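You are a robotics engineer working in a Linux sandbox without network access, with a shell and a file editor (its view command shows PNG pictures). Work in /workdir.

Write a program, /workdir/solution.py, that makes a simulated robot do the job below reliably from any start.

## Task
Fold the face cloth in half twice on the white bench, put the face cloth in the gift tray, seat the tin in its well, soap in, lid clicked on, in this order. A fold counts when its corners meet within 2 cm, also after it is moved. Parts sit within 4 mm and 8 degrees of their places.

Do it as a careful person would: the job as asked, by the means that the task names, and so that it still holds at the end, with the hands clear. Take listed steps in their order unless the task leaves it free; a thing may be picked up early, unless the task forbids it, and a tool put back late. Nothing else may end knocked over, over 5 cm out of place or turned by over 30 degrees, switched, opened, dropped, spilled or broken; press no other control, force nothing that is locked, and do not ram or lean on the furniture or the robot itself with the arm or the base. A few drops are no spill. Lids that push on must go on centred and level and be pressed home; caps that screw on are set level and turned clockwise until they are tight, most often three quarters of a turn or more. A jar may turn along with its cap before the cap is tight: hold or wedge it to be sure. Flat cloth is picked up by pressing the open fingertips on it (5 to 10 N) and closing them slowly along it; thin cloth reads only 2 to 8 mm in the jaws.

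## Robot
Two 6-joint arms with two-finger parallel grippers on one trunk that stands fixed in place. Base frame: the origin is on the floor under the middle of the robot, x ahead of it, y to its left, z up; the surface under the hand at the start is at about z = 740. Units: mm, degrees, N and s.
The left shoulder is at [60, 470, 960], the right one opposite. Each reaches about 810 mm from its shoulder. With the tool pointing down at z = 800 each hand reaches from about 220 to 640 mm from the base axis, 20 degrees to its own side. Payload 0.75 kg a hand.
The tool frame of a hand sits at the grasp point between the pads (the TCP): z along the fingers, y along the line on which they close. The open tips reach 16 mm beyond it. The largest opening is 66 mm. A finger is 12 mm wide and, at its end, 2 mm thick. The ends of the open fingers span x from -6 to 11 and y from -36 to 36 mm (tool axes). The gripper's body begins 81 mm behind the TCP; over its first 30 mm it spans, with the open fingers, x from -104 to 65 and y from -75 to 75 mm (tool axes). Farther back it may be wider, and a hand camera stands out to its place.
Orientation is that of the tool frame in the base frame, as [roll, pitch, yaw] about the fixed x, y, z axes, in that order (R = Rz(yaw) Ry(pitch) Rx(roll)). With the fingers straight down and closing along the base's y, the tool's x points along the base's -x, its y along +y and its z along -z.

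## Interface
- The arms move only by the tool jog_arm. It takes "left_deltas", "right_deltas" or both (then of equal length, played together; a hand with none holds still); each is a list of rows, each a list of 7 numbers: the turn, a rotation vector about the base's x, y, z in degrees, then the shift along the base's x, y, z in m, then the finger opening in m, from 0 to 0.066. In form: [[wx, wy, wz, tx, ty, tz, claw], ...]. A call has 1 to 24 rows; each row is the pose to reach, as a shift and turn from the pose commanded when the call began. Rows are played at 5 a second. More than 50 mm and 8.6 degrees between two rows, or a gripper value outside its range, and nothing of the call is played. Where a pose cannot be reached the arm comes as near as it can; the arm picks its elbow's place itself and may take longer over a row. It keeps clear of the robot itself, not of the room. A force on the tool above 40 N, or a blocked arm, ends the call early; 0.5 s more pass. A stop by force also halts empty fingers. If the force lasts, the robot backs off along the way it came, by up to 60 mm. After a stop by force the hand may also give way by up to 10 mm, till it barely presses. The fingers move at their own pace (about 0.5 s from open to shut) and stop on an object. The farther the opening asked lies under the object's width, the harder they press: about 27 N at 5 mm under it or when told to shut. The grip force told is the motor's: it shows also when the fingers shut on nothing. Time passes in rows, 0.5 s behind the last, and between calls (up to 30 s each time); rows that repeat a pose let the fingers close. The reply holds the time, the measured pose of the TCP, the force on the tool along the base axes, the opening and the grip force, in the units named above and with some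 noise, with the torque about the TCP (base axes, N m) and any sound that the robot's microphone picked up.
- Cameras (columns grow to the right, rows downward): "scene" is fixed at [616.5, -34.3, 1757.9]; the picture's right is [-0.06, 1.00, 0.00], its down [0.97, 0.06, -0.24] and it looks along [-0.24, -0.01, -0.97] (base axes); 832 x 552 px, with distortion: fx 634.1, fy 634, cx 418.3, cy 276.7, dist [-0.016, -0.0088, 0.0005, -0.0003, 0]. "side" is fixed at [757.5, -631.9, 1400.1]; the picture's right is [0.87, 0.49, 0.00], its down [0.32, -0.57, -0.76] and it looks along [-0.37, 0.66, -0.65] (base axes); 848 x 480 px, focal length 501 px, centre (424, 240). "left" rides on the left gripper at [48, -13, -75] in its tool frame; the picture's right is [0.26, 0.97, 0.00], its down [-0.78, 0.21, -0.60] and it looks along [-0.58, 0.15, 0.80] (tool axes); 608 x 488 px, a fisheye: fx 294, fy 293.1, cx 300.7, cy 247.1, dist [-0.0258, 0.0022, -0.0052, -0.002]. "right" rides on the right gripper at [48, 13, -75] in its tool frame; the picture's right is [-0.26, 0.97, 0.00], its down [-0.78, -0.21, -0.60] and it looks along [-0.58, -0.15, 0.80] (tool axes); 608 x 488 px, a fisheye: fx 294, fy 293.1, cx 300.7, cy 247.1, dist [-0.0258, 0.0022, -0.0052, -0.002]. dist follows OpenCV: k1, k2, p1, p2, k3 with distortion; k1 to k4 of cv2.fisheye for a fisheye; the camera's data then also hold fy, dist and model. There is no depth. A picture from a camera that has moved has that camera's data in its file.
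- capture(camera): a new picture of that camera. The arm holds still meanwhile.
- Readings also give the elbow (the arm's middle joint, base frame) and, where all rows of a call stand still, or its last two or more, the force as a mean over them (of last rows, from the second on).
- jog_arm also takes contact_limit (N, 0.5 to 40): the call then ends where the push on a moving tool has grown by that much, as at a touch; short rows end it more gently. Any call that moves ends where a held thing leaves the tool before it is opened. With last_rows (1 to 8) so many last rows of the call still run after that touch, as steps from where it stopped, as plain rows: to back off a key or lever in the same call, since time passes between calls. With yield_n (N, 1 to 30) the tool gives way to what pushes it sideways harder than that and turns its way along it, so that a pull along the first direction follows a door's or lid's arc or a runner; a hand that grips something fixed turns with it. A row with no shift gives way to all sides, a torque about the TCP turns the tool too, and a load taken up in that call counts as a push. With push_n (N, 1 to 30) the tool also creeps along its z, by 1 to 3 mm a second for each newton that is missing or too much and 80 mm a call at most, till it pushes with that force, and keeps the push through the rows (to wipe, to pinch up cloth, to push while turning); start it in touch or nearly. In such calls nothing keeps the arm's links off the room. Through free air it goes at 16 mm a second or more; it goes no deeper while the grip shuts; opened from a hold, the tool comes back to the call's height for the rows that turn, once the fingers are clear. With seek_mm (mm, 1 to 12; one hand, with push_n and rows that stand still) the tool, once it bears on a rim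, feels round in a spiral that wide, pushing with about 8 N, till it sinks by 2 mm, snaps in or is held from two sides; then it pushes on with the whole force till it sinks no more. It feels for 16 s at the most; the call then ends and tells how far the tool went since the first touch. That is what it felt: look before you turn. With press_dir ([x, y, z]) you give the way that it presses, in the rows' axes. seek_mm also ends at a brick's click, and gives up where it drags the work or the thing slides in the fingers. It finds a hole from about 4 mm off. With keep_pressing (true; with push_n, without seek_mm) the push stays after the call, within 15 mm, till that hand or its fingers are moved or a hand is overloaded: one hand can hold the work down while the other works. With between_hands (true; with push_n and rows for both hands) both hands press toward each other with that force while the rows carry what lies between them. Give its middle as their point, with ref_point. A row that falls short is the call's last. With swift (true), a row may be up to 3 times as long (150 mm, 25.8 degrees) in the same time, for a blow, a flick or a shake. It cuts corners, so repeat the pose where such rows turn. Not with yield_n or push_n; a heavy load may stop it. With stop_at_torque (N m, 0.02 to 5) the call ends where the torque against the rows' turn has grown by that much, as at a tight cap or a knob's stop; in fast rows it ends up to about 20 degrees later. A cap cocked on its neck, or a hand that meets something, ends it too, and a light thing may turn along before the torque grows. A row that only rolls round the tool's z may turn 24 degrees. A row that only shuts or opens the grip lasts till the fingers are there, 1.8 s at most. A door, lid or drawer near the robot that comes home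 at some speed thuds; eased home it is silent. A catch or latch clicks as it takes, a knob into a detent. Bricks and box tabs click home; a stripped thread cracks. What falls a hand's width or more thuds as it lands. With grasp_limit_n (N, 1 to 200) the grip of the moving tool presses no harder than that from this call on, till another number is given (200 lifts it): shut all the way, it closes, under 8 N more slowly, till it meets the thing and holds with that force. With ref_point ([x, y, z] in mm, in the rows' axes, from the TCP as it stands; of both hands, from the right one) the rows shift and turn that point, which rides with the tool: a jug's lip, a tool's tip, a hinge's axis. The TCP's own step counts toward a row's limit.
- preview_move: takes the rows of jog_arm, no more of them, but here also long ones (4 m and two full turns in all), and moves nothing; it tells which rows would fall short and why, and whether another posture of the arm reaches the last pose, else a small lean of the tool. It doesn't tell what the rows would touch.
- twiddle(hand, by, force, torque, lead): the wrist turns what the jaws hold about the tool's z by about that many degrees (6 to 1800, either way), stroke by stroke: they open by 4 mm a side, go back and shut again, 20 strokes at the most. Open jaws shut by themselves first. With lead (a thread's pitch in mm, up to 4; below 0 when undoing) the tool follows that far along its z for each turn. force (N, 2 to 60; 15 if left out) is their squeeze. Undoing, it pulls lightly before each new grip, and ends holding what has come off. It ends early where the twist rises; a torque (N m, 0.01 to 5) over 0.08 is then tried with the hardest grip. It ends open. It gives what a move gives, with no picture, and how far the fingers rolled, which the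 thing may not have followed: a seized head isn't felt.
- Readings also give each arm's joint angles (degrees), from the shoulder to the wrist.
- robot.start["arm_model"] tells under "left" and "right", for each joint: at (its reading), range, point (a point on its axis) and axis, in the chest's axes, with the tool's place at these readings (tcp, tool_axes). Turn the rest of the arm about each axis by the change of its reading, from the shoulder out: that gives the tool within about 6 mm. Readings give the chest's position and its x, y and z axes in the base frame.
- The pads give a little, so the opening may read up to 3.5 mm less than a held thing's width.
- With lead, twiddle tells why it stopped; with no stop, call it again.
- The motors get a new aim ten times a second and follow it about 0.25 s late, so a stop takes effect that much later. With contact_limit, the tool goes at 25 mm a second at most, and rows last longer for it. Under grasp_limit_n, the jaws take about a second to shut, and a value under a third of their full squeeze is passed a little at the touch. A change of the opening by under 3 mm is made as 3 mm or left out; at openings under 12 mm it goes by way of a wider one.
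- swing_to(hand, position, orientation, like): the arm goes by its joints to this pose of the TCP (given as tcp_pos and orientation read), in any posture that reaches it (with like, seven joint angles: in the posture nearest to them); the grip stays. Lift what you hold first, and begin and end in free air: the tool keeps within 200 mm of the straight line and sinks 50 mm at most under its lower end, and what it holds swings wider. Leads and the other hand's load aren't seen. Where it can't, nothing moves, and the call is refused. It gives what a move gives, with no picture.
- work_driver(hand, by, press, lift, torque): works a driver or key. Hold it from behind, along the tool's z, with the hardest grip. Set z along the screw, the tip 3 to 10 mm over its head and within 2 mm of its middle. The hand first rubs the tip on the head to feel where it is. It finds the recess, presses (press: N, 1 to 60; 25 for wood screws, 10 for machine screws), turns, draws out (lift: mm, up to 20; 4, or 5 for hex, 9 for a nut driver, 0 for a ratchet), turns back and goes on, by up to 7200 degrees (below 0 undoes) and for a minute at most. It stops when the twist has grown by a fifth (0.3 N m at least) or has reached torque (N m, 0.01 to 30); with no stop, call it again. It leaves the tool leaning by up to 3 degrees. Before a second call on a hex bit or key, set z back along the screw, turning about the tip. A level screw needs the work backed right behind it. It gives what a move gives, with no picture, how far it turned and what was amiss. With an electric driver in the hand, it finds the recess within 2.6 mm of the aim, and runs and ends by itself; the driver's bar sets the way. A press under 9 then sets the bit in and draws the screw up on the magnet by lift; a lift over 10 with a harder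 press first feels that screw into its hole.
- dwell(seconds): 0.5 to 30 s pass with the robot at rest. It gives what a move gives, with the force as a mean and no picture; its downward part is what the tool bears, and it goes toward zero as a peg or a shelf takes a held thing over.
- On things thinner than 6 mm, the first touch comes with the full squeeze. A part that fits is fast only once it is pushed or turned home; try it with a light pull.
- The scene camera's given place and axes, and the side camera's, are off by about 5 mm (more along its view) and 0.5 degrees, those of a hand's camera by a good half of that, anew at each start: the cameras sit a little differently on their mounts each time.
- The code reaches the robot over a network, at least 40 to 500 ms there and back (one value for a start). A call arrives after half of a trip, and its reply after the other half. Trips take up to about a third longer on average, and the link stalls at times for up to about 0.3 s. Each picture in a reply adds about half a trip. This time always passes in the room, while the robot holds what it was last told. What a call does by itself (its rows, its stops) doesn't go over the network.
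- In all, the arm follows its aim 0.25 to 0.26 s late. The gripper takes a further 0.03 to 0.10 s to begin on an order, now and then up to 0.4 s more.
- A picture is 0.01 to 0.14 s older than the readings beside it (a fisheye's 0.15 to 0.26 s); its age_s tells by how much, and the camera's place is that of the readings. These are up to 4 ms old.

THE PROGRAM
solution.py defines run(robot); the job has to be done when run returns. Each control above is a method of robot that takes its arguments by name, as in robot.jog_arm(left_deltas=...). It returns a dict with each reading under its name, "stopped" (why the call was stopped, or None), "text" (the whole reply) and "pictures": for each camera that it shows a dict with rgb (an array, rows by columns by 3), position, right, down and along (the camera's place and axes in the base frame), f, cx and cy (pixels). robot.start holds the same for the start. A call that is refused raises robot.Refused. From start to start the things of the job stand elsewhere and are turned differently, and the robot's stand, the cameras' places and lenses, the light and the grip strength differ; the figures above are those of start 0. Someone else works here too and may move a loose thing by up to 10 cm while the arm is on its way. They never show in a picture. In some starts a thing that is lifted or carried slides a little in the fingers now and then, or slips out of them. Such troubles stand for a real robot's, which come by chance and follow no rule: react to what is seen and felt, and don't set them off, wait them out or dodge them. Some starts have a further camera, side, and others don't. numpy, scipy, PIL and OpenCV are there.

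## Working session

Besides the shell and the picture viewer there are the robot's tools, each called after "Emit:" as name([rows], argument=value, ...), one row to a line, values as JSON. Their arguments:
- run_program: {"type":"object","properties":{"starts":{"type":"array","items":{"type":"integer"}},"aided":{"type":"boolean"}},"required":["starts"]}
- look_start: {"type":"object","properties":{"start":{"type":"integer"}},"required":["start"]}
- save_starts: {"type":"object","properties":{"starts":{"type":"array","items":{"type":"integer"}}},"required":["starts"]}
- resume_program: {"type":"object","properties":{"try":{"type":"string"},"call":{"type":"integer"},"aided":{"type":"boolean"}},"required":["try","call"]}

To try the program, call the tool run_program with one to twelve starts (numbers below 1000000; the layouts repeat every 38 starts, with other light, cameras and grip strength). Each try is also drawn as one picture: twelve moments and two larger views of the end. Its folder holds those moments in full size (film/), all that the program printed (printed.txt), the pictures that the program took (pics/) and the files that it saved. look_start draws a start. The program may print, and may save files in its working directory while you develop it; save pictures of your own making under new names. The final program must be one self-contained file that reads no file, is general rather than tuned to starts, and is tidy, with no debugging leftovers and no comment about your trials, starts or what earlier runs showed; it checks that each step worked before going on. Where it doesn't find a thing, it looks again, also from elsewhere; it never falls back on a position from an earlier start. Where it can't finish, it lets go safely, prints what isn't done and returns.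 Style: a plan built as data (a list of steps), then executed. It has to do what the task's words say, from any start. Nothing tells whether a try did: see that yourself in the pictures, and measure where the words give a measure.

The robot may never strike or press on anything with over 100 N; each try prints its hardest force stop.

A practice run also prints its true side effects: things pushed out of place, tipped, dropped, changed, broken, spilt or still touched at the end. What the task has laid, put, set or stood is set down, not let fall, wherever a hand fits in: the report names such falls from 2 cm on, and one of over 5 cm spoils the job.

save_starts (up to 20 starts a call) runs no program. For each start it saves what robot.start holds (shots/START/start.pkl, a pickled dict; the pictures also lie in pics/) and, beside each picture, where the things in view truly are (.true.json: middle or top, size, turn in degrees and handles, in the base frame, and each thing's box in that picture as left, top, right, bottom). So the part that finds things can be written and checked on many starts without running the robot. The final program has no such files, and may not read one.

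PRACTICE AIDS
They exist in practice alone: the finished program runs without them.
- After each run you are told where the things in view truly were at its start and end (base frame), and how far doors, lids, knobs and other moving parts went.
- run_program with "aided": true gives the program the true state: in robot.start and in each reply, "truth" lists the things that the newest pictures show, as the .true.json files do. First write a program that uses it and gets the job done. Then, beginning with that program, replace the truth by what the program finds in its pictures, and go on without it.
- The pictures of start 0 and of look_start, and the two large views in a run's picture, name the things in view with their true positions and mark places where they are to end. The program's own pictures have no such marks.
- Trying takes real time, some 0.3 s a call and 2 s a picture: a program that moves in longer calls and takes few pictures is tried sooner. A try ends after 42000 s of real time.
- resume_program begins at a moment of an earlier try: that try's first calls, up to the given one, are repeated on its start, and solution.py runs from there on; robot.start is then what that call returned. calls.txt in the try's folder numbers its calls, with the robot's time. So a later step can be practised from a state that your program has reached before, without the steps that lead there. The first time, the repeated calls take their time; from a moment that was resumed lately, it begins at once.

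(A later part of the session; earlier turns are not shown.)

```bash
cd /workdir
cat src/a_base.py src/g_fold.py
```

```text
"""Folds a face cloth twice, lays it in a gift tray and packs a soap tin beside it.

Lengths are in mm, angles in degrees and forces in N. A pose is a 4 x 4 matrix.
The world frame is the base frame, with its height tied to the bench top.
"""
import copy
from collections import namedtuple
from contextlib import suppress

import cv2
import numpy as np

BENCH = 740.0
WORK_AREA = (170.0, 930.0, -620.0, 640.0)   # x from, x to, y from, y to
UP = np.array([0.0, 0.0, 1.0])
HANDS = ("left", "right")
SIDE = {"left": 1, "right": -1}
EDGE_SLOPE = 0.008                          # least change per pixel that counts as an edge

OPEN = 66.0
FINGERTIPS = (5.5, 0.0, 16.0)               # in the tool frame
WRIST = (0.0, 0.0, -200.0)
REACH = 584.0                               # from shoulder to wrist
PLAY = np.array([0.2, 0.58, 0.44, 0.07, 0.09, 0.12])   # by how much each joint trails its command

# The tray in its own frame: x runs toward the end with the well.
TRAY_HALF = (151.0, 111.0)
TRAY_WALL, TRAY_HEIGHT, TRAY_FLOOR = 6.0, 28.0, 5.0
DIVIDER_X, BLOCK_HEIGHT = 70.0, 15.0
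WELL_X, WELL_RADIUS = 112.0, 26.6
COMPARTMENT_X = -37.5
TIN_TOP = 33.0                              # above the bench, when seated
TIN_BORE = 24.7                             # radius
LID_RISE = 3.2                              # of the lid's top above the tin's, when clicked on
LID_RING = (18.0, 22.0)                     # radii of the gold ring on the lid


class Trouble(Exception):
    """A step did not go as meant and has to be begun anew."""


# ---------------------------------------------------------------- geometry

def unit(vector):
    vector = np.asarray(vector, float)
    return vector / np.linalg.norm(vector, axis=-1, keepdims=True)


def heading(azimuth):
    return np.array([np.cos(np.radians(azimuth)), np.sin(np.radians(azimuth)), 0.0])


def azimuth_of(vector):
    return float(np.degrees(np.arctan2(vector[1], vector[0])))


def wrapped(angle):
    return (angle + 180.0) % 360.0 - 180.0


def level(point, height):
    return np.array([point[0], point[1], height], float)


def turn(vector):
    return cv2.Rodrigues(np.radians(np.asarray(vector, float)))[0]


def turn_vector(rotation):
    skew = (rotation - rotation.T)[[2, 0, 1], [1, 2, 0]] / 2
    sine = np.linalg.norm(skew)
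    return skew * np.degrees(np.arctan2(sine, (np.trace(rotation) - 1) / 2)) / max(sine, 1e-12)


def frame(position=(0, 0, 0), rotation=np.eye(3)):
    pose = np.eye(4)
    pose[:3, :3], pose[:3, 3] = rotation, position
    return pose


def inverse(pose):
    return frame(-pose[:3, 3] @ pose[:3, :3], pose[:3, :3].T)


def place(pose, points):
    return np.asarray(points, float) @ pose[:3, :3].T + pose[:3, 3]


def nudged(pose, step, pivot=None):
    """The pose shifted by step[:3] and turned by step[3:] about the pivot or its own origin."""
    pivot, rotation = pose[:3, 3] if pivot is None else pivot, turn(step[3:])
    return frame(pivot + rotation @ (pose[:3, 3] - pivot) + step[:3], rotation @ pose[:3, :3])


def moved(pose, shift):
    return frame(pose[:3, 3] + shift, pose[:3, :3])


def step_between(start, end):
    return np.r_[end[:3, 3] - start[:3, 3], turn_vector(end[:3, :3] @ start[:3, :3].T)]


def solve(misfit, guess, spread, scale, rounds=4):
    """Robust least squares for unknowns that are expected within spread of zero."""
    x, spread = np.array(guess, float), np.asarray(spread, float)
    for _ in range(rounds):
        error = misfit(x)
        slopes = np.array([(misfit(x + dx) - error) / 1e-3 for dx in np.eye(len(x)) * 1e-3])
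        weighted = slopes / (1 + (error / scale) ** 2)
        x -= np.linalg.solve(weighted @ slopes.T + np.diag(spread ** -2.0), weighted @ error + x / spread ** 2)
    return x


# ---------------------------------------------------------------- folding the cloth

CLOTH = 302.0         # side of the square
LAYER = 4.5           # thickness, lying
PINCHED_LAYER = 3.1   # thickness, in the jaws

# A hem is pinched with the outer finger this far outside it. It unrolls forward when it is let go, so the fingers
# stop short of the goal. The inner layers gain length in the second fold, which the shifts aside allow for.
Fold = namedtuple("Fold", "layers opening outside roll push short aside height release")
FIRST = Fold(layers=1, opening=40, outside=7, roll=3, push=6, short=35, aside=10, height=14, release=26)
SECOND = Fold(layers=2, opening=50, outside=8, roll=6, push=7, short=35, aside=-4, height=22, release=30)
ARC = ((136, 94), (96, 87), (60, 68), (32, 41), (12, 16), (0, 0))   # how far short of its goal and above it a hem travels


def lies_as(outline, length, breadth):
    """Whether the outline is about that of a rectangle of this size."""
    sides = sorted(cv2.minAreaRect(outline[:, :2].astype(np.float32))[1], reverse=True)
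    note("size", sides, area_of(outline) / (length * breadth))
    return np.all(np.abs(np.subtract(sides, (length, breadth)) - 5) < 28) and area_of(outline) > 0.8 * length * breadth


def survey_cloth(job, folds):
    """The outline of the cloth, which has to lie as after so many folds."""
    outline = job.search("cloth", lambda view: cloth_outline(view, (3.0, 6.0, 10.0)[folds]))
    if not lies_as(outline, CLOTH / 2 ** (folds // 2), CLOTH / 2 ** ((folds + 1) // 2)):
        raise Trouble("the cloth does not lie %s" % ("spread out", "folded once", "folded twice")[folds])
    return outline


def check_unmoved(job, outline):
    """Whatever the hands leave in sight of the cloth has to be within its outline."""
    now = cloth_outline(job.rig.look("scene"), outline[0, 2] - BENCH)
    polygon = outline[:, :2].astype(np.float32)
    beyond = [] if now is None else [-cv2.pointPolygonTest(polygon, tuple(point), True) for point in now[::4, :2].tolist()]
    note("unmoved", len(beyond), np.sort(beyond)[-8:])
    if np.sum(np.greater(beyond, 7)) > 6:
        raise Trouble("the cloth has moved")


def check_hold(job, hands, layers):
    if any(job.rig.arms[hand].width < 0.62 * PINCHED_LAYER * layers for hand in hands):
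        raise Trouble("the fingers do not hold all of the cloth")


def edge_point(outline, point, outward):
    """Where the outline ends in that direction, on the line through the point."""
    band = outline[np.abs((outline - point) @ np.cross(UP, outward)) < 6]
    return level(point + outward * np.max((band - point) @ outward), BENCH) if len(band) else level(point, BENCH)


def folding_site(scene, outline):
    """The place of the cloth's far left corner for folding: close to the left shoulder and clear of the other things."""
    near_edge, right_edge = bench_edges(scene, outline)
    things = clutter(scene)
    things = things[(things[:, 0] > near_edge + 20) & (things[:, 1] > outline[:, 1].mean())]
    site = np.array([max(near_edge + 148, 425), max(right_edge + 322, 50), BENCH])
    while site[1] > right_edge + 309 and np.sum(np.all((things - site)[:, :2] < 45, 1)) >= 4:
        site[1] -= 4
    return site


def pinch(job, outline, grips, fold):
    """Lowers the open fingers onto the cloth, presses and closes them along it."""
    rig = job.rig
    rig.go({hand: [moved(pose, UP * (LAYER * fold.layers + 16))] for hand, pose in grips.items()},
           within=2, opening=fold.opening, hold=1)
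    check_unmoved(job, outline)
    for hand, pose in grips.items():
        arm, press = rig.arms[hand], dict(push_n=fold.push, press_dir=[0, 0, -1])
        rig.follow({hand: [moved(arm.pose, UP * (pose[2, 3] + fold.layers - arm.pose[2, 3]))]}, step=6)
        for _ in range(4):
            height = arm.pose[2, 3]
            rig.grip([hand], fold.opening, 3, **press)
            if height - arm.pose[2, 3] < 2 and arm.force[2] > fold.push - 1:
                break
        closing = [[0.0] * 6 + [share * fold.opening / 1000] for share in (1, 0.8, 0.6, 0.4, 0)]
        rig.jog({hand: closing}, grasp_limit_n=200, **press)


def fold_away(job):
    """The first fold: both hands take the near corners, draw the cloth within reach and lay them on the far ones."""
    rig = job.rig
    outline = survey_cloth(job, 0)
    corners, site = corners_of(outline), folding_site(job.scene, outline)
    across = unit(corners[0] - corners[1])
    ahead, grips = np.cross(across, UP), {}
    for hand, corner in zip(HANDS, corners):
        point = edge_point(outline, corner - SIDE[hand] * across * 20, -ahead) + ahead * (FIRST.opening / 2 - FIRST.outside)
        grips[hand] = reaching(rig.arms[hand], point, azimuth_of(ahead) - 90 * SIDE[hand], 10, SIDE[hand] * FIRST.roll)
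    rig.follow({hand: [moved(grips[hand], UP * 110)] for hand in HANDS}, opening=FIRST.opening)
    pinch(job, outline, grips, FIRST)
    taut_span = (rig.left.tips - rig.right.tips) @ across + 10
    aside = ((rig.left.tips + rig.right.tips) / 2 - corners[:2].mean(0)) @ across + FIRST.aside
    job.way_down = {hand: [moved(grips[hand], UP * 8)] for hand in HANDS}
    rig.follow({hand: [moved(grips[hand], UP * 45)] for hand in HANDS}, step=15)
    probe(job, "lift1")
    check_hold(job, HANDS, 1)

    def hem(middles, azimuth):
        return {hand: [reaching(rig.arms[hand], middle + heading(azimuth + 90 * SIDE[hand]) * taut_span / 2,
                                azimuth - 90 * SIDE[hand], 10) for middle in middles] for hand in HANDS}

    job.way_down = hem([site + (-back - FIRST.short, -CLOTH / 2, height + FIRST.height) for back, height in ARC], 0)
    rig.follow(hem([site + (-169, -CLOTH / 2, 30), site + (-204, -CLOTH / 2, 125)], 0), step=20, hold=1)
    drawn = cloth_outline(rig.look("scene"))
    if drawn is None:
        raise Trouble("the cloth is out of sight")
    far = dict(zip(HANDS, corners_of(drawn, 0)[:1:-1]))
    across = unit(far["left"] - far["right"])
    ahead = np.cross(across, UP)
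    goal = level((far["left"] + far["right"]) / 2, BENCH + FIRST.height) - ahead * FIRST.short + across * aside
    probe(job, "drag", (np.array([far["right"], far["left"]]), site))
    lay_hem(job, hem([goal - ahead * back + UP * height for back, height in ARC], azimuth_of(ahead)), far, ahead)


def lay_hem(job, arcs, far, ahead):
    """Takes the hem along its arcs, follows the far corners where they slide ahead, and lets go."""
    rig, slid = job.rig, dict.fromkeys(HANDS, 0.0)
    shallow = {hand: np.interp(rig.arms[hand].width, [2.65, 2.95], [15, 0]) for hand in HANDS}   # a thin hold unrolls less

    def stations(first):
        return {hand: [moved(pose, ahead * (shallow[hand] + slid[hand])) for pose in arcs[hand][first:]] for hand in HANDS}

    job.way_down = stations(-1)
    rig.go(stations(0), step=20, hold=1)
    for _ in range(4):
        ends = {hand: cloth_end(rig.look(hand), far[hand], ahead, -SIDE[hand] * np.arange(4, 30, 2)) or 0.0 for hand in HANDS}
        note("ends", ends, shallow)
        if max(ends[hand] - slid[hand] for hand in HANDS) < 4:
            break
        slid = {hand: max(ends[hand], slid[hand]) for hand in HANDS}
        rig.go(stations(-2), step=15, hold=1)
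    probe(job, "down1", slid)
    job.way_down = {}
    rig.grip(HANDS, FIRST.release)
    rig.follow({hand: [moved(stations(-1)[hand][0], ahead * 5 + UP * 25), arcs[hand][2]] for hand in HANDS}, step=20)


def fold_across(job):
    """The second fold: the right hand takes the middle of the right edge and lays it on the left one."""
    rig, arm = job.rig, job.rig.right
    outline = survey_cloth(job, 1)
    corners = corners_of(outline)
    probe(job, "fold1", corners)
    across = unit(corners[3] - corners[2])
    ahead = np.cross(across, UP)
    point = edge_point(outline, corners[2] - ahead * 71, -across) + across * (SECOND.opening / 2 - SECOND.outside)
    grip = reaching(arm, point, azimuth_of(ahead), 0, SECOND.roll)
    rig.follow({"right": [moved(grip, UP * 90)], "left": [job.aim("left", corners[3] - across * 10, 220, -15, 25)]},
               opening=SECOND.opening)
    pinch(job, outline, {"right": grip}, SECOND)
    stagger = np.clip(np.linalg.norm(corners[3] - corners[2]) - CLOTH, 0, 14)   # the top layer hides so much of the goal
    offset = (ahead * ((arm.tips - corners[2]) @ ahead + SECOND.aside) - across * (SECOND.short + 0.7 * stagger)
              + UP * SECOND.height)
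    job.way_down = {"right": [moved(grip, UP * 12)]}
    rig.follow({"right": [moved(grip, UP * 35 + across * 20)]}, step=15)
    probe(job, "lift2")
    check_hold(job, ["right"], 2)

    def hem(stations):
        return {"right": [reaching(arm, corner + offset - across * back + UP * height, azimuth_of(ahead))
                          for back, height in stations]}

    corner, rest = level(corners[3], BENCH), ARC[-2:]
    job.way_down = hem(rest)
    rig.follow(hem(((205, 55), (175, 78)) + ARC[:-2]), step=20, hold=1)
    for _ in range(3):
        view = rig.look("left")
        corner = corner + across * (cloth_end(view, corner + UP * 3, across, np.arange(8, 30, 2)) or 0.0)
        corner = corner + ahead * (cloth_end(view, corner + UP * 6, ahead, -np.arange(6, 22, 2)) or 0.0)
        gap = corner + offset - arm.tips
        probe(job, "aim2", (corner, gap))
        if gap @ across < 4.5 and gap[2] > -15:
            break
        rig.follow(hem(rest), step=15, hold=1)
        rest = ARC[-1:]
    probe(job, "down2")
    job.way_down = {}
    rig.grip(["right"], SECOND.release)
    rig.follow(hem(((-5, 25), (40, 90))), step=20)


def cloth_is_halved(job):
    return survey_cloth(job, 1) is not None


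def cloth_is_quartered(job):
    return survey_cloth(job, 2) is not None


# ---------------------------------------------------------------- carrying the cloth
#
# The open corner, where all four layers end, has a frame: x runs across its left edge into the cloth, y out over its far edge.

SCOOP_GAP = 14.5                                # height of the fingertip that pins the layers
SCOOP_OPENINGS = np.arange(63.0, 23.0, -3.0)
CORNER_IN_TRAY = frame((COMPARTMENT_X - 68, 76, TRAY_FLOOR))
# How far in from its place and how high the corner is held, and how much flatter than it was taken, from hanging to laid.
DRAPE = ((119, 215, 22), (110, 168, 22), (83, 130, 22), (53, 92, 22), (26, 56, 22), (0, 23, 11))


def open_corner(job, outline):
    """The open corner's frame, on the bench or on the floor of the tray."""
    in_tray = np.all(np.abs(place(inverse(job.tray), outline.mean(0))[:2]) < TRAY_HALF)
    corners = corners_of(outline, azimuth_of(job.tray[:3, 1]) if in_tray else 0)
    azimuth = azimuth_of(corners[2] + corners[3] - corners[0] - corners[1])
    return frame(level(outer_corner(outline, azimuth + 45), BENCH + TRAY_FLOOR * in_tray), turn(UP * (azimuth - 90)))


def scooping(corner, lean):
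    """Poses in which the upper fingertip stays on the cloth while the lower one slides in under its edge."""
    rolls = -np.degrees(np.arcsin(SCOOP_GAP / (SCOOP_OPENINGS + 2)))
    return [corner @ tool_pose((53.4, -24, SCOOP_GAP), 90, lean, roll, np.add(FINGERTIPS, (0, -opening / 2, 0)))
            for opening, roll in zip(SCOOP_OPENINGS, rolls)]


def clamp_corner(job, outline, scoop):
    """The left hand takes all four layers by their faces."""
    rig, arm = job.rig, job.rig.left
    rig.follow({"left": [tilted_into_reach(arm, moved(scoop[0], UP * 110)), moved(scoop[0], UP * 50)]},
               step=40, opening=SCOOP_OPENINGS[0], grasp_limit_n=200)
    rig.settle("left", moved(scoop[0], UP * 24), within=2, tries=2)
    probe(job, "hover3", None)
    check_unmoved(job, outline)
    rig.follow({"left": scoop[:1]}, step=5, hold=1)
    for _ in range(4):
        height = arm.pose[2, 3]
        rig.press("left", 4, [arm.opening] * 3)
        if height - arm.pose[2, 3] < 1.5:
            break
    probe(job, "touch3", None)
    rig.trace("left", [moved(pose, UP * (arm.pose[2, 3] - scoop[0][2, 3])) for pose in scoop], SCOOP_OPENINGS)
    probe(job, "under3", None)
    rig.grip(["left"], 0, 3)
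    probe(job, "pinch3", None)


def draping(arm, corner, lean):
    """The poses that let the hanging cloth down and draw it out, until its open corner is above this frame."""
    grip, inward = scooping(corner, lean)[-1], corner[:3, :3] @ heading(-45)
    steps = [np.r_[inward * back + UP * height, -corner[:3, 1] * flatter] for back, height, flatter in DRAPE]
    return [tilted_into_reach(arm, nudged(grip, step, place(grip, FINGERTIPS))) for step in steps]


def carry_cloth(job):
    """Lifts the folded cloth by its open corner and lays it into the tray's compartment."""
    rig, arm = job.rig, job.rig.left
    outline = survey_cloth(job, 2)
    update_tray(job, job.scene)
    corner = open_corner(job, outline)
    probe(job, "fold2", corner)
    lean = arm.least_lean(lambda lean: [moved(scooping(each, lean)[end], UP * 30)
                                        for each in (corner, job.tray @ CORNER_IN_TRAY) for end in (0, -1)])
    clamp_corner(job, outline, scooping(corner, lean))
    way_back = draping(arm, corner, lean)
    job.way_down = {"left": way_back[-1:]}
    rig.follow({"left": way_back[:-3:-1]}, step=15, hold=1)
    probe(job, "lift3", corner)
    check_hold(job, ["left"], 4)
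    job.way_down = {"left": way_back}
    rig.follow({"left": way_back[-3::-1]}, step=18, hold=3)
    probe(job, "hang3", corner)
    for _ in range(4):
        corner = job.tray @ CORNER_IN_TRAY
        path = draping(arm, corner, lean)
        rig.follow({"left": [arm.raised_to(path[0][2, 3]), path[0]]}, step=22, hold=2)
        if update_tray(job, rig.look("scene")) < 8:
            break
    else:
        raise Trouble("the tray does not stay in place")
    job.way_down = {"left": path[-1:]}
    rig.follow({"left": path[1:]}, step=15, hold=2)
    probe(job, "down3", corner)
    job.way_down = {}
    rig.grip(["left"], OPEN, 3)
    probe(job, "open3", corner)
    rig.follow({"left": [moved(arm.pose, UP * 30 - corner[:3, 0] * 15), tilted_into_reach(arm, moved(arm.pose, UP * 100))]}, step=15)
    probe(job, "carried", corner)


def cloth_is_in_tray(job):
    outline = survey_cloth(job, 2)
    update_tray(job, job.scene)
    spread = np.abs(place(inverse(job.tray), outline)[:, :2] - (COMPARTMENT_X, 0)).max(0)
    note("in tray", spread)
    return np.all(spread < (DIVIDER_X - COMPARTMENT_X + 3, TRAY_HALF[1] - 3))
```

```bash
cd /workdir && cat src/e_arm.py src/y_plan.py; cat dev/hooks.py dev/x19.py
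```

```text
# ---------------------------------------------------------------- the arms

def tool_pose(target, azimuth, lean=0.0, roll=0.0, point=(0, 0, 0)):
    """Puts a point of the tool frame on the target, with the hand facing the azimuth.

    lean swings the fingertips forward about the line on which they close, roll swings them to the left.
    """
    rotation = turn(UP * azimuth) @ turn([roll, 0, 0]) @ turn([0, -lean, 0]) @ np.diag([-1.0, 1.0, -1.0])
    return frame(target - rotation @ np.asarray(point, float), rotation)


def waypoints(start, goals, step, swing):
    """Poses of each hand in equally many even steps from start through the goals."""
    poses = {hand: [] for hand in goals}
    for ends in zip(*goals.values()):
        ends = dict(zip(goals, ends))
        gaps = {hand: step_between(start[hand], ends[hand]) for hand in goals}
        count = int(max(max(np.linalg.norm(gap[:3]) / step, np.linalg.norm(gap[3:]) / swing) for gap in gaps.values())) + 1
        for hand in goals:
            poses[hand] += [nudged(start[hand], gaps[hand] * (k + 1) / count) for k in range(count)]
        start = ends
    return poses


class Arm:
    """An arm's joints, with what is learnt about where its tool and camera truly are."""

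    def __init__(self, hand, start):
        model = start["arm_model"][hand]
        chest = frame(start["chest position"], np.array(start["chest axes"], float).T)
        self.hand = hand
        self.moving = [i for i, axis in enumerate(model["axis"]) if np.any(axis)]
        self.rest = np.array(model["at"], float)[self.moving]
        self.limits = np.array(model["range"], float)[self.moving]
        self.points = place(chest, model["point"])[self.moving]
        self.axes = unit(np.array(model["axis"], float)[self.moving]) @ chest[:3, :3].T
        u, _, v = np.linalg.svd(np.array(model["tool_axes"], float).T)
        self.rest_pose = chest @ frame(model["tcp"], u @ v)
        self.shoulder = self.points[1]
        self.offsets, self.shift, self.lead = np.zeros(6), np.zeros(3), np.zeros(6)
        self.read(start)
        self.opening = float(np.clip(self.width, 0, OPEN))
        self.stated_mount = self.mount = inverse(self.forward(self.joints)[0]) @ stated_pose(start["pictures"][hand])

    def read(self, reply):
        self.joints = np.array(reply[self.hand + "_joint angles"], float)[self.moving]
        self.width = float(reply[self.hand + "_grip_width"])
        self.force = np.array(reply[self.hand + "_force"], float)
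        roll, pitch, yaw = reply[self.hand + "_orientation"]
        stated = frame(reply[self.hand + "_tcp_pos"], turn([0, 0, yaw]) @ turn([0, pitch, 0]) @ turn([roll, 0, 0]))
        self.joints = self.backward(stated, self.joints)

    def forward(self, joints):
        """The tool pose by the arm's model, and its change per degree of each joint."""
        chain, axes, points = np.eye(4), [], []
        for axis, point, angle in zip(self.axes, self.points, joints - self.rest):
            axes.append(chain[:3, :3] @ axis)
            points.append(place(chain, point))
            rotation = turn(axis * angle)
            chain = chain @ frame(point - rotation @ point, rotation)
        pose = chain @ self.rest_pose
        return pose, np.hstack([np.radians(np.cross(axes, pose[:3, 3] - points)), axes]).T

    def backward(self, pose, joints):
        for _ in range(25):
            reached, slopes = self.forward(joints)
            gap = step_between(reached, pose)
            if np.abs(gap).max() < 0.005:
                break
            joints = joints + np.clip(np.linalg.solve(slopes.T @ slopes + 1e-3 * np.eye(6), slopes.T @ gap), -15, 15)
        return joints

    def true_pose(self, joints):
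        return moved(self.forward(joints + self.offsets)[0], self.shift)

    @property
    def pose(self):
        return self.true_pose(self.joints)

    @property
    def tips(self):
        return place(self.pose, FINGERTIPS)

    def reaches(self, pose, spare=0.0):
        return np.linalg.norm(place(pose, WRIST) - self.shoulder) <= REACH - spare

    def toward(self, point):
        return azimuth_of(point - self.shoulder)

    def raised_to(self, height):
        """The present pose lifted to at least this height, and drawn in where the arm's length demands it."""
        pose = moved(self.pose, UP * max(0, height - self.pose[2, 3]))
        while not self.reaches(pose, -8):
            pose = moved(pose, -5 * heading(self.toward(pose[:3, 3])))
        return pose

    def least_lean(self, poses_at, least=0, most=45):
        """The smallest lean at which all the poses that poses_at(lean) lists are within reach."""
        for lean in range(least, most + 1):
            if all(self.reaches(pose) for pose in poses_at(lean)):
                return lean
        raise Trouble("out of the %s hand's reach" % self.hand)

    def margin(self, goals):
        """By how many degrees the joints stay clear of their stops, and the wrist of being straight, on the way."""
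        if not all(self.reaches(pose) for pose in goals):
            return -90.0
        joints = np.array([entry[1] for entry in self.commands(waypoints({0: self.pose}, {0: goals}, 60, 12)[0])])
        stops = np.minimum(joints - self.limits[:, 0], self.limits[:, 1] - joints).min()
        return min(2 * stops - 16, np.abs(joints[:, 4]).min() - 12)

    def commands(self, poses):
        """For each true pose: the command that leads every joint by its play, the joints and that lead."""
        joints, lead, plan = self.joints, self.lead, []
        for pose in poses:
            goal = self.backward(moved(pose, -self.shift), joints + self.offsets) - self.offsets
            joints, lead = goal, np.clip(lead + 12 * (goal - joints), -PLAY, PLAY)
            plan.append((self.forward(joints + lead)[0], joints, lead))
        return plan


def reaching(arm, point, azimuth, least=0, roll=0.0):
    """The most upright pose within reach that has the fingertips on the point."""
    def pose(lean):
        return tool_pose(point, azimuth, lean, roll, FINGERTIPS)
    return pose(arm.least_lean(lambda lean: [pose(lean)], least))


def tilted_into_reach(arm, pose):
    """The pose tilted about its fingertips toward the shoulder, as far as the arm's length demands."""
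    tips = place(pose, FINGERTIPS)
    axis = heading(arm.toward(tips) - 90)

    def tilted(angle):
        return nudged(pose, np.r_[0, 0, 0, axis * angle], tips)
    return tilted(arm.least_lean(lambda angle: [tilted(angle)]))


class Rig:
    """The robot, moved and seen through in the true world frame."""

    def __init__(self, robot):
        self.robot = robot
        self.arms = {hand: Arm(hand, robot.start) for hand in HANDS}
        self.left, self.right = self.arms["left"], self.arms["right"]
        self.sounds = ""
        self.fixed = {name: stated_pose(picture) for name, picture in robot.start["pictures"].items() if name not in HANDS}
        self.whites = {name: View(picture, stated_pose(picture)).white for name, picture in robot.start["pictures"].items()}

    def jog(self, rows, **options):
        try:
            reply = self.robot.jog_arm(**{hand + "_deltas": rows[hand] for hand in rows}, **options)
        except self.robot.Refused as refusal:
            raise Trouble("move refused: %s" % refusal)
        for arm in self.arms.values():
            arm.read(reply)
        for hand in rows:
            self.arms[hand].opening = rows[hand][-1][6] * 1000
        self.sounds += str(reply.get("heard") or "")
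        return reply

    def follow(self, goals, step=34.0, opening=None, hold=0, **options):
        """Takes the hands through their lists of poses. Only a move with a contact limit may end early."""
        poses = waypoints({hand: self.arms[hand].pose for hand in goals}, goals, step, 6.5)
        count = len(next(iter(poses.values())))
        plans = {hand: self.arms[hand].commands(poses[hand]) for hand in goals}
        before = {hand: self.arms[hand].forward(self.arms[hand].joints + self.arms[hand].lead)[0] for hand in goals}
        commands = waypoints(before, {hand: [entry[0] for entry in plans[hand]] for hand in goals}, 49.0, 8.4)
        for hand in goals:
            commands[hand] += commands[hand][-1:] * hold
        total = len(next(iter(commands.values())))
        for first in range(0, total, 24):
            rows = {}
            for hand in goals:
                claw = (self.arms[hand].opening if opening is None else opening) / 1000
                steps = [step_between(before[hand], pose) for pose in commands[hand][first:first + 24]]
                rows[hand] = [[*map(float, gap[3:]), *map(float, gap[:3] / 1000), float(claw)] for gap in steps]
                before[hand] = commands[hand][first:first + 24][-1]
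            reply = self.jog(rows, **options)
            if reply["stopped"]:
                break
        for hand in goals:
            _, joints, lead = plans[hand][count - 1]
            arm = self.arms[hand]
            arm.lead = np.clip(lead + (0 if reply["stopped"] else joints - arm.joints), -PLAY, PLAY)
        if reply["stopped"] and "contact_limit" not in options:
            raise Trouble("move stopped: %s" % reply["stopped"])
        return reply

    def trace(self, hand, poses, openings):
        """Plays one pose and one opening in each row."""
        arm = self.arms[hand]
        plan, before = arm.commands(poses), arm.forward(arm.joints + arm.lead)[0]
        for first in range(0, len(plan), 24):
            commands = [entry[0] for entry in plan[first:first + 24]]
            steps = [step_between(before, command) for command in commands]
            self.jog({hand: [[*map(float, gap[3:]), *map(float, gap[:3] / 1000), float(opening / 1000)]
                             for gap, opening in zip(steps, openings[first:])]})
            before = commands[-1]
        arm.lead = plan[-1][2]

    def go(self, goals, within=3.0, tries=5, **options):
        """Follows the poses, then corrects until the hands are that close to the last ones."""
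        self.follow(goals, **options)
        for _ in range(tries):
            off = {hand: poses[-1:] for hand, poses in goals.items() if self.distance(hand, poses[-1]) > within}
            if not off:
                return
            self.follow(off, hold=1)

    def settle(self, hand, pose, within=1.0, tries=4):
        """Comes down onto the pose with every joint running the same way each time, so that its play does not matter."""
        arm = self.arms[hand]
        above, goal = (entry[1] for entry in arm.commands([moved(pose, UP * 12), pose]))
        way = np.where(goal > above - 0.05, 1, -1)
        run_up = way * np.maximum(np.abs(goal - above), 2.8 * PLAY + 0.5)
        for _ in range(tries):
            self.follow({hand: [arm.true_pose(goal - run_up * share) for share in (1, 1, 0.7, 0.45, 0.25, 0.1, 0)]}, hold=2)
            arm.lead = way * PLAY
            miss = arm.tips - place(pose, FINGERTIPS)
            if np.linalg.norm(miss * [1, 1, 0.6]) < within:
                break

    def distance(self, hand, pose):
        gap = step_between(self.arms[hand].pose, pose)
        return max(np.linalg.norm(gap[:3]), np.linalg.norm(gap[3:]))

    def grip(self, hands, opening, rows=2, **options):
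        return self.jog({hand: [[0.0] * 6 + [opening / 1000]] * rows for hand in hands}, **options)

    def press(self, hand, force, openings):
        """Pushes down while the fingers go through the openings. The wrist gives outward under load, so the push is aimed inward."""
        arm = self.arms[hand]
        slant = np.radians(np.clip(75 - np.linalg.norm((arm.tips - arm.shoulder)[:2]) / 15, 0, 50))
        direction = -UP * np.cos(slant) - heading(arm.toward(arm.tips)) * np.sin(slant)
        for _ in range(4):
            reply = self.jog({hand: [[0.0] * 6 + [opening / 1000] for opening in openings]}, grasp_limit_n=200,
                             push_n=float(max(force * np.cos(slant), 1)), press_dir=direction.tolist())
            if "left the tool" not in str(reply["stopped"]):
                break
            openings = openings[int(np.argmin(np.abs(np.subtract(openings, arm.width)))):]

    def look(self, camera, mask=True):
        picture = self.robot.capture(camera=camera)["pictures"][camera]
        if camera not in HANDS:
            return View(picture, self.fixed[camera], self.whites[camera])
        arm = self.arms[camera]
        arm.joints = arm.backward(stated_pose(picture) @ inverse(arm.stated_mount), arm.joints)
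        view = View(picture, arm.pose @ arm.mount, self.whites[camera])
        for body in finger_bodies(arm.width) if mask else ():
            view.hide(place(arm.pose, body))
        return view


# ---------------------------------------------------------------- the plan

Step = namedtuple("Step", "name action check tries")

PLAN = [
    Step("get to know the left arm", calibrate_left, None, 4),
    Step("get to know the right arm", calibrate_right, None, 4),
    Step("fold the cloth once", fold_away, cloth_is_halved, 4),
    Step("fold the cloth a second time", fold_across, cloth_is_quartered, 4),
    Step("lay the cloth in the tray", carry_cloth, cloth_is_in_tray, 4),
    Step("seat the tin in its well", seat_tin, tin_is_seated, 5),
    Step("put the soap in the tin", add_soap, soap_is_in, 5),
    Step("set the lid on the tin", set_lid, lid_is_set, 5),
    Step("click the lid on", click_lid, lid_has_clicked, 4),
]


def guarded(job, step, function):
    """Calls a step's action or check. Returns whether that went without trouble, and its result."""
    try:
        return True, function(job)
    except Trouble as trouble:
        print("%s: %s" % (step.name, trouble))
        job.let_go_safely()
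        return False, None


def carry_out(job, step):
    """Tries a step until its check is passed, and tells whether it was."""
    for _ in range(step.tries):
        done, _ = guarded(job, step, step.action)
        if step.check:
            _, done = guarded(job, step, step.check)
        if done:
            return True
        print("%s: not achieved in this attempt" % step.name)
    return False


def run(robot):
    job, to_do = Job(robot), list(PLAN)
    while to_do and carry_out(job, to_do[0]):
        to_do.pop(0)
    job.let_go_safely()
    print("Not done: %s." % "; ".join(step.name for step in to_do) if to_do else "All done.")


# ---- dev hooks
import pickle, builtins, sys, traceback, time as _time
np.set_printoptions(precision=1, suppress=True, linewidth=200)
_OUT = open('out.txt', 'w')
def note(*a): builtins.print(*a, file=_OUT, flush=True)
class Spy:
    def __init__(s, robot):
        s.robot, s.start, s.Refused, s.log, s.truth, s.time = robot, robot.start, robot.Refused, [], {}, 0
        s.take(robot.start)
    def take(s, r):
        tr = r.get('truth')
        if isinstance(tr, dict): tr = tr['things']
        for t in tr or []:
            if 'centre' in t or t['name'] == 'white bench': s.truth[t['name']] = t
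        s.time = r.get('time', s.time)
    def __getattr__(s, name):
        def call(**k):
            r = getattr(s.robot, name)(**k); s.take(r)
            s.log.append((name, k, r))
            if name == 'capture': note(len(s.log), 'capture', k['camera'])
            else:
                hs = [h for h in HANDS if h + '_deltas' in k]
                note(len(s.log), name, 't', r.get('time'), {a: b for a, b in k.items() if 'deltas' not in a} or '',
                     *['%s n%d %s F%s w%s' % (h[0], len(k[h + '_deltas']), np.array(r[h + '_tcp_pos']), np.array(r[h + '_force']), r[h + '_grip_width']) for h in hs], r['stopped'] or '')
            return r
        return call
LAYOUTS={(528, -172): 0, (504, -229): 1, (535, -55): 2, (547, -192): 3, (502, -126): 4, (569, -114): 5, (519, -187): 6, (561, -174): 7, (515, -216): 8, (456, -69): 9, (541, -204): 10, (516, -167): 11, (496, -126): 12, (450, -85): 13, (570, -78): 14, (480, -226): 15, (510, -221): 16, (486, -248): 17, (524, -122): 18, (516, -221): 19, (559, -143): 20, (504, -21): 21, (517, -96): 22, (467, -146): 23, (525, -134): 24, (550, -177): 25, (521, -64): 26, (471, -132): 27, (498, -128): 28, (501, -223): 29, (464, -2): 30, (434, -138): 31, (486, -108): 32, (501, -93): 33, (495, -196): 34, (539, -171): 35, (533, -148): 36, (532, -252): 37}
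def layout():
    c=[t for t in (SPY.start['truth']['things'] if isinstance(SPY.start['truth'],dict) else SPY.start['truth']) if t['name']=='face cloth'][0]['centre']
    return LAYOUTS[min(LAYOUTS,key=lambda k:abs(k[0]-c[0])+abs(k[1]-c[1]))]
def run(robot):
    global SPY
    SPY = Spy(robot); job = Job(SPY); SPY.job = job; SPY.extra = {}
    try: experiment(job)
    except Exception: builtins.print(traceback.format_exc().split('\n')[-2][-200:]); note(traceback.format_exc())
    finally:
        for e in SPY.log:
            for p in e[2].get('pictures', {}).values(): p.pop('rgb', None)
        cal = {h: (a.offsets, a.shift, a.mount) for h, a in job.rig.arms.items()}
        st = {**SPY.start, "pictures": {c: {k: v for k, v in p.items() if k != "rgb"} for c, p in SPY.start["pictures"].items()}}
        pickle.dump(dict(start=st, log=SPY.log, cal=cal, fixed=job.rig.fixed, tray=job.tray, extra=SPY.extra), open('log.pkl', 'wb'))
def prepare(job):
    calibrate_left(job); t=SPY.truth['gift tray']; SPY.W=job.tray@inverse(frame(level(t['centre'],740),turn(UP*t['yaw']))); SPY.W=frame(job.tray[:3,3]-level(t['centre'],740))
    calibrate_right(job); tcorners(); note('cal',job.rig.right.offsets,job.rig.right.shift,SPY.W[:3,3])
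ORDER=[]
def tcorners():
    c=np.array(SPY.truth['face cloth']['own_corners'],float)
    if not ORDER:
        a=np.degrees(np.arctan2(*(c-c.mean(0))[:,[1,0]].T)); ORDER.extend(int(np.argmin(np.abs(wrapped(a-t)))) for t in (135,-135,-45,45))
    return place(SPY.W,c[ORDER])
def I(a): return ' '.join('%d'%round(x) for x in np.ravel(a))
NAMES={'tin':'soap tin','soap':'round soap','lid':'soap tin lid'}
LOOKS={}; P={}
def probe(job,tag,data=None):
    job=SPY.job; rig=job.rig
    if tag in('spot','hover','gripped','held','well','opened','seated'):
        arm=rig.left; SPY.extra.setdefault('parts',[]).append((tag,len(SPY.log),arm.pose,arm.width,[tuple(d) if isinstance(d,Fit) else d for d in data],dict(SPY.truth)))
        if tag=='well' or NAMES[data[0]] not in SPY.truth: return
        t=SPY.truth['gift tray']; T=SPY.W@frame(level(t['centre'],740),turn(UP*t['yaw']))
        name,f=data[:2]; t=SPY.truth[NAMES[name]]; h={'tin':28,'soap':24,'lid':13}[name]; c=place(SPY.W,t['centre'])
        note('##',tag,name,'true',c,'tilt',t['tilt'],'in tray',place(inverse(T),c+UP*h/2),'tips-top',arm.tips-c-UP*h/2,
             *(['fit-true',place(f.pose,(0,0,-h/2))-c,'tilt %.1f sup %.2f seen %.2f'%(tilt_of(f.pose),f.support,f.seen)] if f else ['nofit'])); return
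    for c in LOOKS.get(tag,[]): rig.look(c)
    c=tcorners(); tips={h:a.tips for h,a in rig.arms.items()}
    SPY.extra.setdefault('probe',[]).append((tag,len(SPY.log),c,tips,{h:a.width for h,a in rig.arms.items()},data,SPY.truth['face cloth']['top_z'],dict(P),{h:a.pose for h,a in rig.arms.items()}))
    note('##',tag,c.round().tolist())
    if tag in('fold2','carried','end'): print(tag[0]+'%d'%np.linalg.norm(c[:,None,:2]-c[:,:2],axis=2).max(),end=' ')
def experiment(job):
    prepare(job)
    for step in PLAN[2:]:
        if not carry_out(job,step): print('FAILED',step.name); break
    job.let_go_safely(); probe(job,'end')
```

```bash
cd /workdir && cat src/h_pack.py
```

```text
# ---------------------------------------------------------------- packing the tin

CARRY_HEIGHT = 46.0   # of a part's foot above the bench


def righting(pose):
    """The least turn that stands the pose's z axis upright."""
    return turn(unit(np.cross(pose[:3, 2], UP) + 1e-12) * tilt_of(pose))


def lean_of(pose):
    return 180 - tilt_of(pose)


def facing(pose):
    return azimuth_of(pose[:3, 1]) - 90


def hull_of(part, pose):
    ring = circle(part.radius + 1.5, 1.0, count=12).points
    return place(pose, np.vstack([ring, ring - UP * (part.height + 2)]))


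def well_point(job, height):
    return level(place(job.tray, (WELL_X, 0, 0)), BENCH + height)


def well_azimuth(job):
    """The way the left hand faces at the well."""
    square = azimuth_of(job.tray[:3, 0]) + 90
    return square + np.clip(wrapped(job.rig.left.toward(well_point(job, 0)) - square), -45, 45)


def grasp_pose(part, pose, azimuth, lean):
    return frame(pose[:3, 3], righting(pose).T) @ tool_pose(-UP * part.depth, azimuth, lean, point=FINGERTIPS)


def holding(held, top, azimuth):
    """The tool pose that has the held part upright with its top at this point."""
    rotation = righting(held)
    rotation = turn(UP * (azimuth - facing(rotation))) @ rotation
    return frame(top - rotation @ held[:3, 3], rotation)


def best_azimuth(job, part, pose, lean, obstacles):
    """The way to face a part that suits the arm's joints and leaves the fingers room."""
    arm = job.rig.left

    def merit(swing):
        grasp = grasp_pose(part, pose, arm.toward(pose[:3, 3]) + swing, lean)
        fingers = place(grasp, [(5, side * 37, z) for side in (-1, 1) for z in (16, 0)])
        room = np.linalg.norm(obstacles[:, None, :2] - fingers[:, :2], axis=2).min()
        return min(arm.margin([moved(grasp, UP * 90), grasp]), 18) + 2 * min(room, 14) - abs(swing) / 15

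    return arm.toward(pose[:3, 3]) + max(range(-100, 101, 20), key=merit)


def likely_spots(job, part, scene):
    """Where the part may be: where it was let go, where the scene camera sees its like, and what a look along the bench shows."""
    if part.name in job.let_go_at:
        yield job.let_go_at.pop(part.name)
    for spot in spots(scene, part, Chart(BENCH + part.height + 3, 2.0), 5, 40):
        yield spot
    for y in np.arange(-140, 281, 140) + job.tray[1, 3]:
        target = np.array([job.near_edge + 90, y, BENCH + part.height + 3])
        job.rig.follow({"left": [job.aim("left", target, 190)]}, step=44, opening=OPEN, hold=2)
        yield from spots(job.rig.look("left"), part, Chart.around(target, 170, 1.5), 2, 40)


def spot_part(job, part):
    """Finds a part from afar and makes sure of it from above. Returns its pose and the hand's azimuth and lean for it."""
    rig, arm = job.rig, job.rig.left
    job.park()
    scene = rig.look("scene")
    update_tray(job, scene)
    lean = 3 + arm.least_lean(lambda lean: [tool_pose(well_point(job, height), well_azimuth(job), lean, point=FINGERTIPS)
                                            for height in (15, 90)], 15)
    others = [spot for each in (SOAP, LID) if each is not part
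              for spot in spots(scene, each, Chart(BENCH + each.height + 3, 2.0), 1)]
    walls = place(job.tray, np.vstack([edge.points for edge in tray_edges(UP)[5:]]))
    obstacles = np.vstack([walls] + [circle(LID.radius, 0).points + spot for spot in others])
    for spot in likely_spots(job, part, scene):
        note("spot", spot)
        if spot[0] < job.near_edge or any(np.linalg.norm((spot - other)[:2]) < 25 for other in others):
            continue
        above = moved(grasp_pose(part, frame(spot), best_azimuth(job, part, frame(spot), lean, obstacles), lean), UP * 85)
        if arm.margin([above]) < -20:
            continue
        rig.follow({"left": [above]}, step=44, opening=OPEN, hold=2)
        fit = find_part(rig.look("left"), part, spot, 60)
        probe(job, "spot", (part.name, fit))
        if fit:
            return fit.pose, best_azimuth(job, part, fit.pose, lean, obstacles), lean
    raise Trouble("the %s was not found" % part.name)


def fetch(job, part):
    """Picks a part up with the lean that the hand needs at the well. Returns its pose in the tool frame."""
    rig, arm = job.rig, job.rig.left
    pose, azimuth, lean = spot_part(job, part)
    rig.follow({"left": [moved(grasp_pose(part, pose, azimuth, lean), UP * 65)]})
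    for _ in range(3):
        rig.settle("left", moved(grasp_pose(part, pose, azimuth, lean), pose[:3, 2] * (part.depth + 9)), within=1.5, tries=3)
        fit = fit_part(rig.look("left"), part, pose, 0.7)
        probe(job, "hover", (part.name, fit))
        if fit.support < 0.5:
            raise Trouble("the %s has moved" % part.name)
        pose, before = fit.pose, pose
        if np.linalg.norm(pose[:3, 3] - before[:3, 3]) < 2.5:
            break
    grasp = grasp_pose(part, pose, azimuth, lean)
    rig.follow({"left": [grasp]}, step=6, hold=1)
    rig.grip(["left"], 0, grasp_limit_n=part.squeeze)
    probe(job, "gripped", (part.name, Fit(pose, 1, 1)))
    if not holds(arm, part):
        raise Trouble("the %s was missed" % part.name)
    job.way_down = {"left": [moved(grasp, UP * CARRY_HEIGHT), grasp]}
    return inverse(arm.pose) @ pose


def holds(arm, part):
    return abs(arm.width + 1 - 2 * part.radius) < 5


def in_hand(job, view, part, held):
    """Where the part now sits in the fingers. The view is masked where the part covers it."""
    arm = job.rig.left
    for doubt in (0.6, 1.8):
        fit = fit_part(view, part, arm.pose @ held, doubt)
        probe(job, "held", (part.name, fit))
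        if fit.support > 0.6 and holds(arm, part):
            view.hide(hull_of(part, fit.pose))
            return inverse(arm.pose) @ fit.pose
    raise Trouble("the %s has slipped" % part.name)


def sight_mouth(job, view, part):
    """The middle of the mouth that the part goes to, from a close view, or None if the tray is not where it was."""
    tray = fit_tray([view], job.tray, [4, 4, 1.5, 0.5, 0.5, 1.5], well_point(job, BLOCK_HEIGHT))
    mouth = fit_shape([view], part.mouth_edges, tray.pose @ frame((WELL_X, 0, part.mouth)), [0.7, 0.7, 0.3, 0.01, 0.01, 0.01], (5, 3, 2))
    probe(job, "well", (tray, mouth))
    if tray.support < 0.6 or mouth.support < 0.5:
        return None
    job.tray = upright(tray.pose)
    return mouth.pose[:3, 3]


def bring_to_well(job, part, held):
    """Carries the part round the cloth and centres it just above the mouth. Returns the hold and the mouth's middle."""
    rig, arm = job.rig, job.rig.left
    height = BENCH + CARRY_HEIGHT + part.height
    rig.follow({"left": [holding(held, level(place(arm.pose, held[:3, 3]), height), facing(arm.pose))]}, step=14)
    for attempt in range(3):
        beside = holding(held, level(place(job.tray, (WELL_X - 20, -TRAY_HALF[1] - 40, 0)), height), well_azimuth(job))
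        if attempt:
            rig.follow({"left": [beside]}, step=26, hold=1)
            update_tray(job, rig.look("scene"))
        above = holding(held, well_point(job, max(part.mouth + 24, CARRY_HEIGHT) + part.height), well_azimuth(job))
        if not arm.reaches(above, -6):
            raise Trouble("the well is out of reach with this hold")
        rig.follow({"left": [beside, above]}, step=26, hold=2)
        view = rig.look("left")
        held = in_hand(job, view, part, held)
        mouth = sight_mouth(job, view, part)
        for _ in range(3):
            if mouth is None:
                break
            rig.settle("left", holding(held, mouth + UP * (part.height + 5), well_azimuth(job)), within=0.9)
            view = rig.look("left")
            held = in_hand(job, view, part, held)
            tray = fit_shape([view], tray_edges, job.tray, [2, 2, 1.5, 0.5, 0.5, 0.5], (8, 5, 3, 2), mouth)
            foot = arm.pose @ held @ frame(-UP * part.height)
            note("miss", foot[:3, 3] - mouth, tilt_of(foot), "tray", tray.support, place(tray.pose, (WELL_X, 0, part.mouth)) - mouth)
            if tray.support < 0.55 or np.linalg.norm(place(tray.pose, (WELL_X, 0, part.mouth)) - mouth) > 3.5:
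                rig.follow({"left": [above]}, step=14)
                break
            if np.hypot(*(foot[:2, 3] - mouth[:2])) < 1.3 and tilt_of(foot) < 2.5:
                return held, mouth
    raise Trouble("the %s could not be centred" % part.name)


def lower(job, held, part, point):
    """Takes the held part's foot straight down to a point, and returns by how much it stays above that."""
    rig, arm = job.rig, job.rig.left
    rig.follow({"left": [holding(held, point + UP * part.height, facing(arm.pose))]}, step=3, hold=2)
    return place(arm.pose @ held, -UP * part.height)[2] - point[2]


def let_go(job, part, held):
    rig, arm = job.rig, job.rig.left
    job.way_down, job.let_go_at[part.name] = {}, place(arm.pose, held[:3, 3])
    rig.grip(["left"], min(2 * part.radius + 7, OPEN), 3)
    probe(job, "opened", (part.name, None))
    rig.follow({"left": [moved(arm.pose, UP * 22)]}, step=7)


def view_well(job):
    """A close view of the well, and the pose that the top of the seated tin has in it."""
    rig = job.rig
    for _ in range(3):
        rig.follow({"left": [reaching(rig.left, well_point(job, 80), well_azimuth(job), 20)]}, opening=OPEN, hold=2)
        view = rig.look("left")
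        tray = fit_tray([view], job.tray, [4, 4, 1.5, 0.5, 0.5, 1.5], well_point(job, BLOCK_HEIGHT))
        if tray.support > 0.55:
            return view, tray.pose @ frame((WELL_X, 0, TIN_TOP))
        job.park()
        update_tray(job, rig.look("scene"))
    raise Trouble("the well was not found")


def rim_in_place(view, seat):
    rim = fit_shape([view], rim_edges, seat, [1, 1, 2, 2, 2, 0.01], (6, 4, 3, 2))
    note("rim", rim.support, rim.pose[:3, 3] - seat[:3, 3], tilt_of(rim.pose))
    return rim.support > 0.6 and np.linalg.norm(rim.pose[:3, 3] - seat[:3, 3]) < 3.5 and tilt_of(rim.pose) < 5


def lid_on_tin(job):
    """The lid's pose, and how far its top is from where it is when clicked on. None where it does not lie on the tin."""
    view, seat = view_well(job)
    fit = find_part(view, LID, place(seat, UP * LID_RISE), 20)
    probe(job, "seated", ("lid", fit))
    if fit is None or np.linalg.norm(fit.pose[:3, 3] - seat[:3, 3]) > 16:
        return None
    note("lid", fit.pose[:3, 3] - place(seat, UP * LID_RISE), tilt_of(fit.pose))
    return fit.pose, fit.pose[:3, 3] - place(seat, UP * LID_RISE)


def seat_tin(job):
    held = fetch(job, TIN)
    for _ in range(4):
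        held, mouth = bring_to_well(job, TIN, held)
        short = lower(job, held, TIN, mouth - UP * (BLOCK_HEIGHT - TRAY_FLOOR + 1))
        note("short", short)
        if short > 4.5:
            job.rig.grip(["left"], 0, 6, push_n=8, press_dir=[0, 0, -1], seek_mm=4)
        if place(job.rig.left.pose @ held, -UP * TIN.height)[2] < mouth[2] - 6:
            return let_go(job, TIN, held)
    raise Trouble("the tin does not go into its well")


def tin_is_seated(job):
    return rim_in_place(*view_well(job))


def add_soap(job):
    """Sinks the soap into the tin until the fingertips are just above the rim, and lets it go."""
    arm, held = job.rig.left, fetch(job, SOAP)
    for _ in range(4):
        held, mouth = bring_to_well(job, SOAP, held)
        depth = arm.tips[2] - place(arm.pose @ held, -UP * SOAP.height)[2] - 3
        short = lower(job, held, SOAP, mouth - UP * depth)
        note("short", short, depth)
        if short < depth - 4:
            return let_go(job, SOAP, held)
    raise Trouble("the soap does not go into the tin")


def soap_is_in(job):
    view, seat = view_well(job)
    found = spots(view, SOAP, Chart.around(seat[:3, 3], 60, 1.0), 1)
    return rim_in_place(view, seat) and any(np.linalg.norm(spot - seat[:3, 3]) < 8 for spot in found)


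def set_lid(job):
    held, job.rig.sounds = fetch(job, LID), ""
    for _ in range(5):
        held, mouth = bring_to_well(job, LID, held)
        short = lower(job, held, LID, mouth - UP * 5)
        note("short", short)
        if short < 2.5:
            return let_go(job, LID, held)
    raise Trouble("the lid does not go over the rim")


def lid_is_set(job):
    return lid_on_tin(job) is not None


def click_lid(job):
    """Presses on the middle of the lid, harder and harder until it snaps. A lid that lies askew is only nudged level."""
    rig, arm = job.rig, job.rig.left
    found = lid_on_tin(job)
    if found is None:
        raise Trouble("the lid is not on the tin")
    lid = found[0]
    touch = reaching(arm, lid[:3, 3] + UP * 5, well_azimuth(job), 12)
    rig.grip(["left"], 0, grasp_limit_n=200)
    rig.settle("left", touch, within=1.5)
    rig.follow({"left": [moved(touch, -UP * 6)]}, step=2)
    for force in (19, 26, 32) if tilt_of(lid) < 5 else (8,):
        rig.press("left", force, [0] * 12)
        note("press", force, rig.sounds)
        if "snap" in rig.sounds:
            break
    rig.press("left", 1, [0] * 8)
    rig.follow({"left": [moved(arm.pose, UP * 25)]}, step=7)


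def lid_has_clicked(job):
    found = lid_on_tin(job)
    return found is not None and "snap" in job.rig.sounds and tilt_of(found[0]) < 5 and np.linalg.norm(found[1]) < 3.5
```

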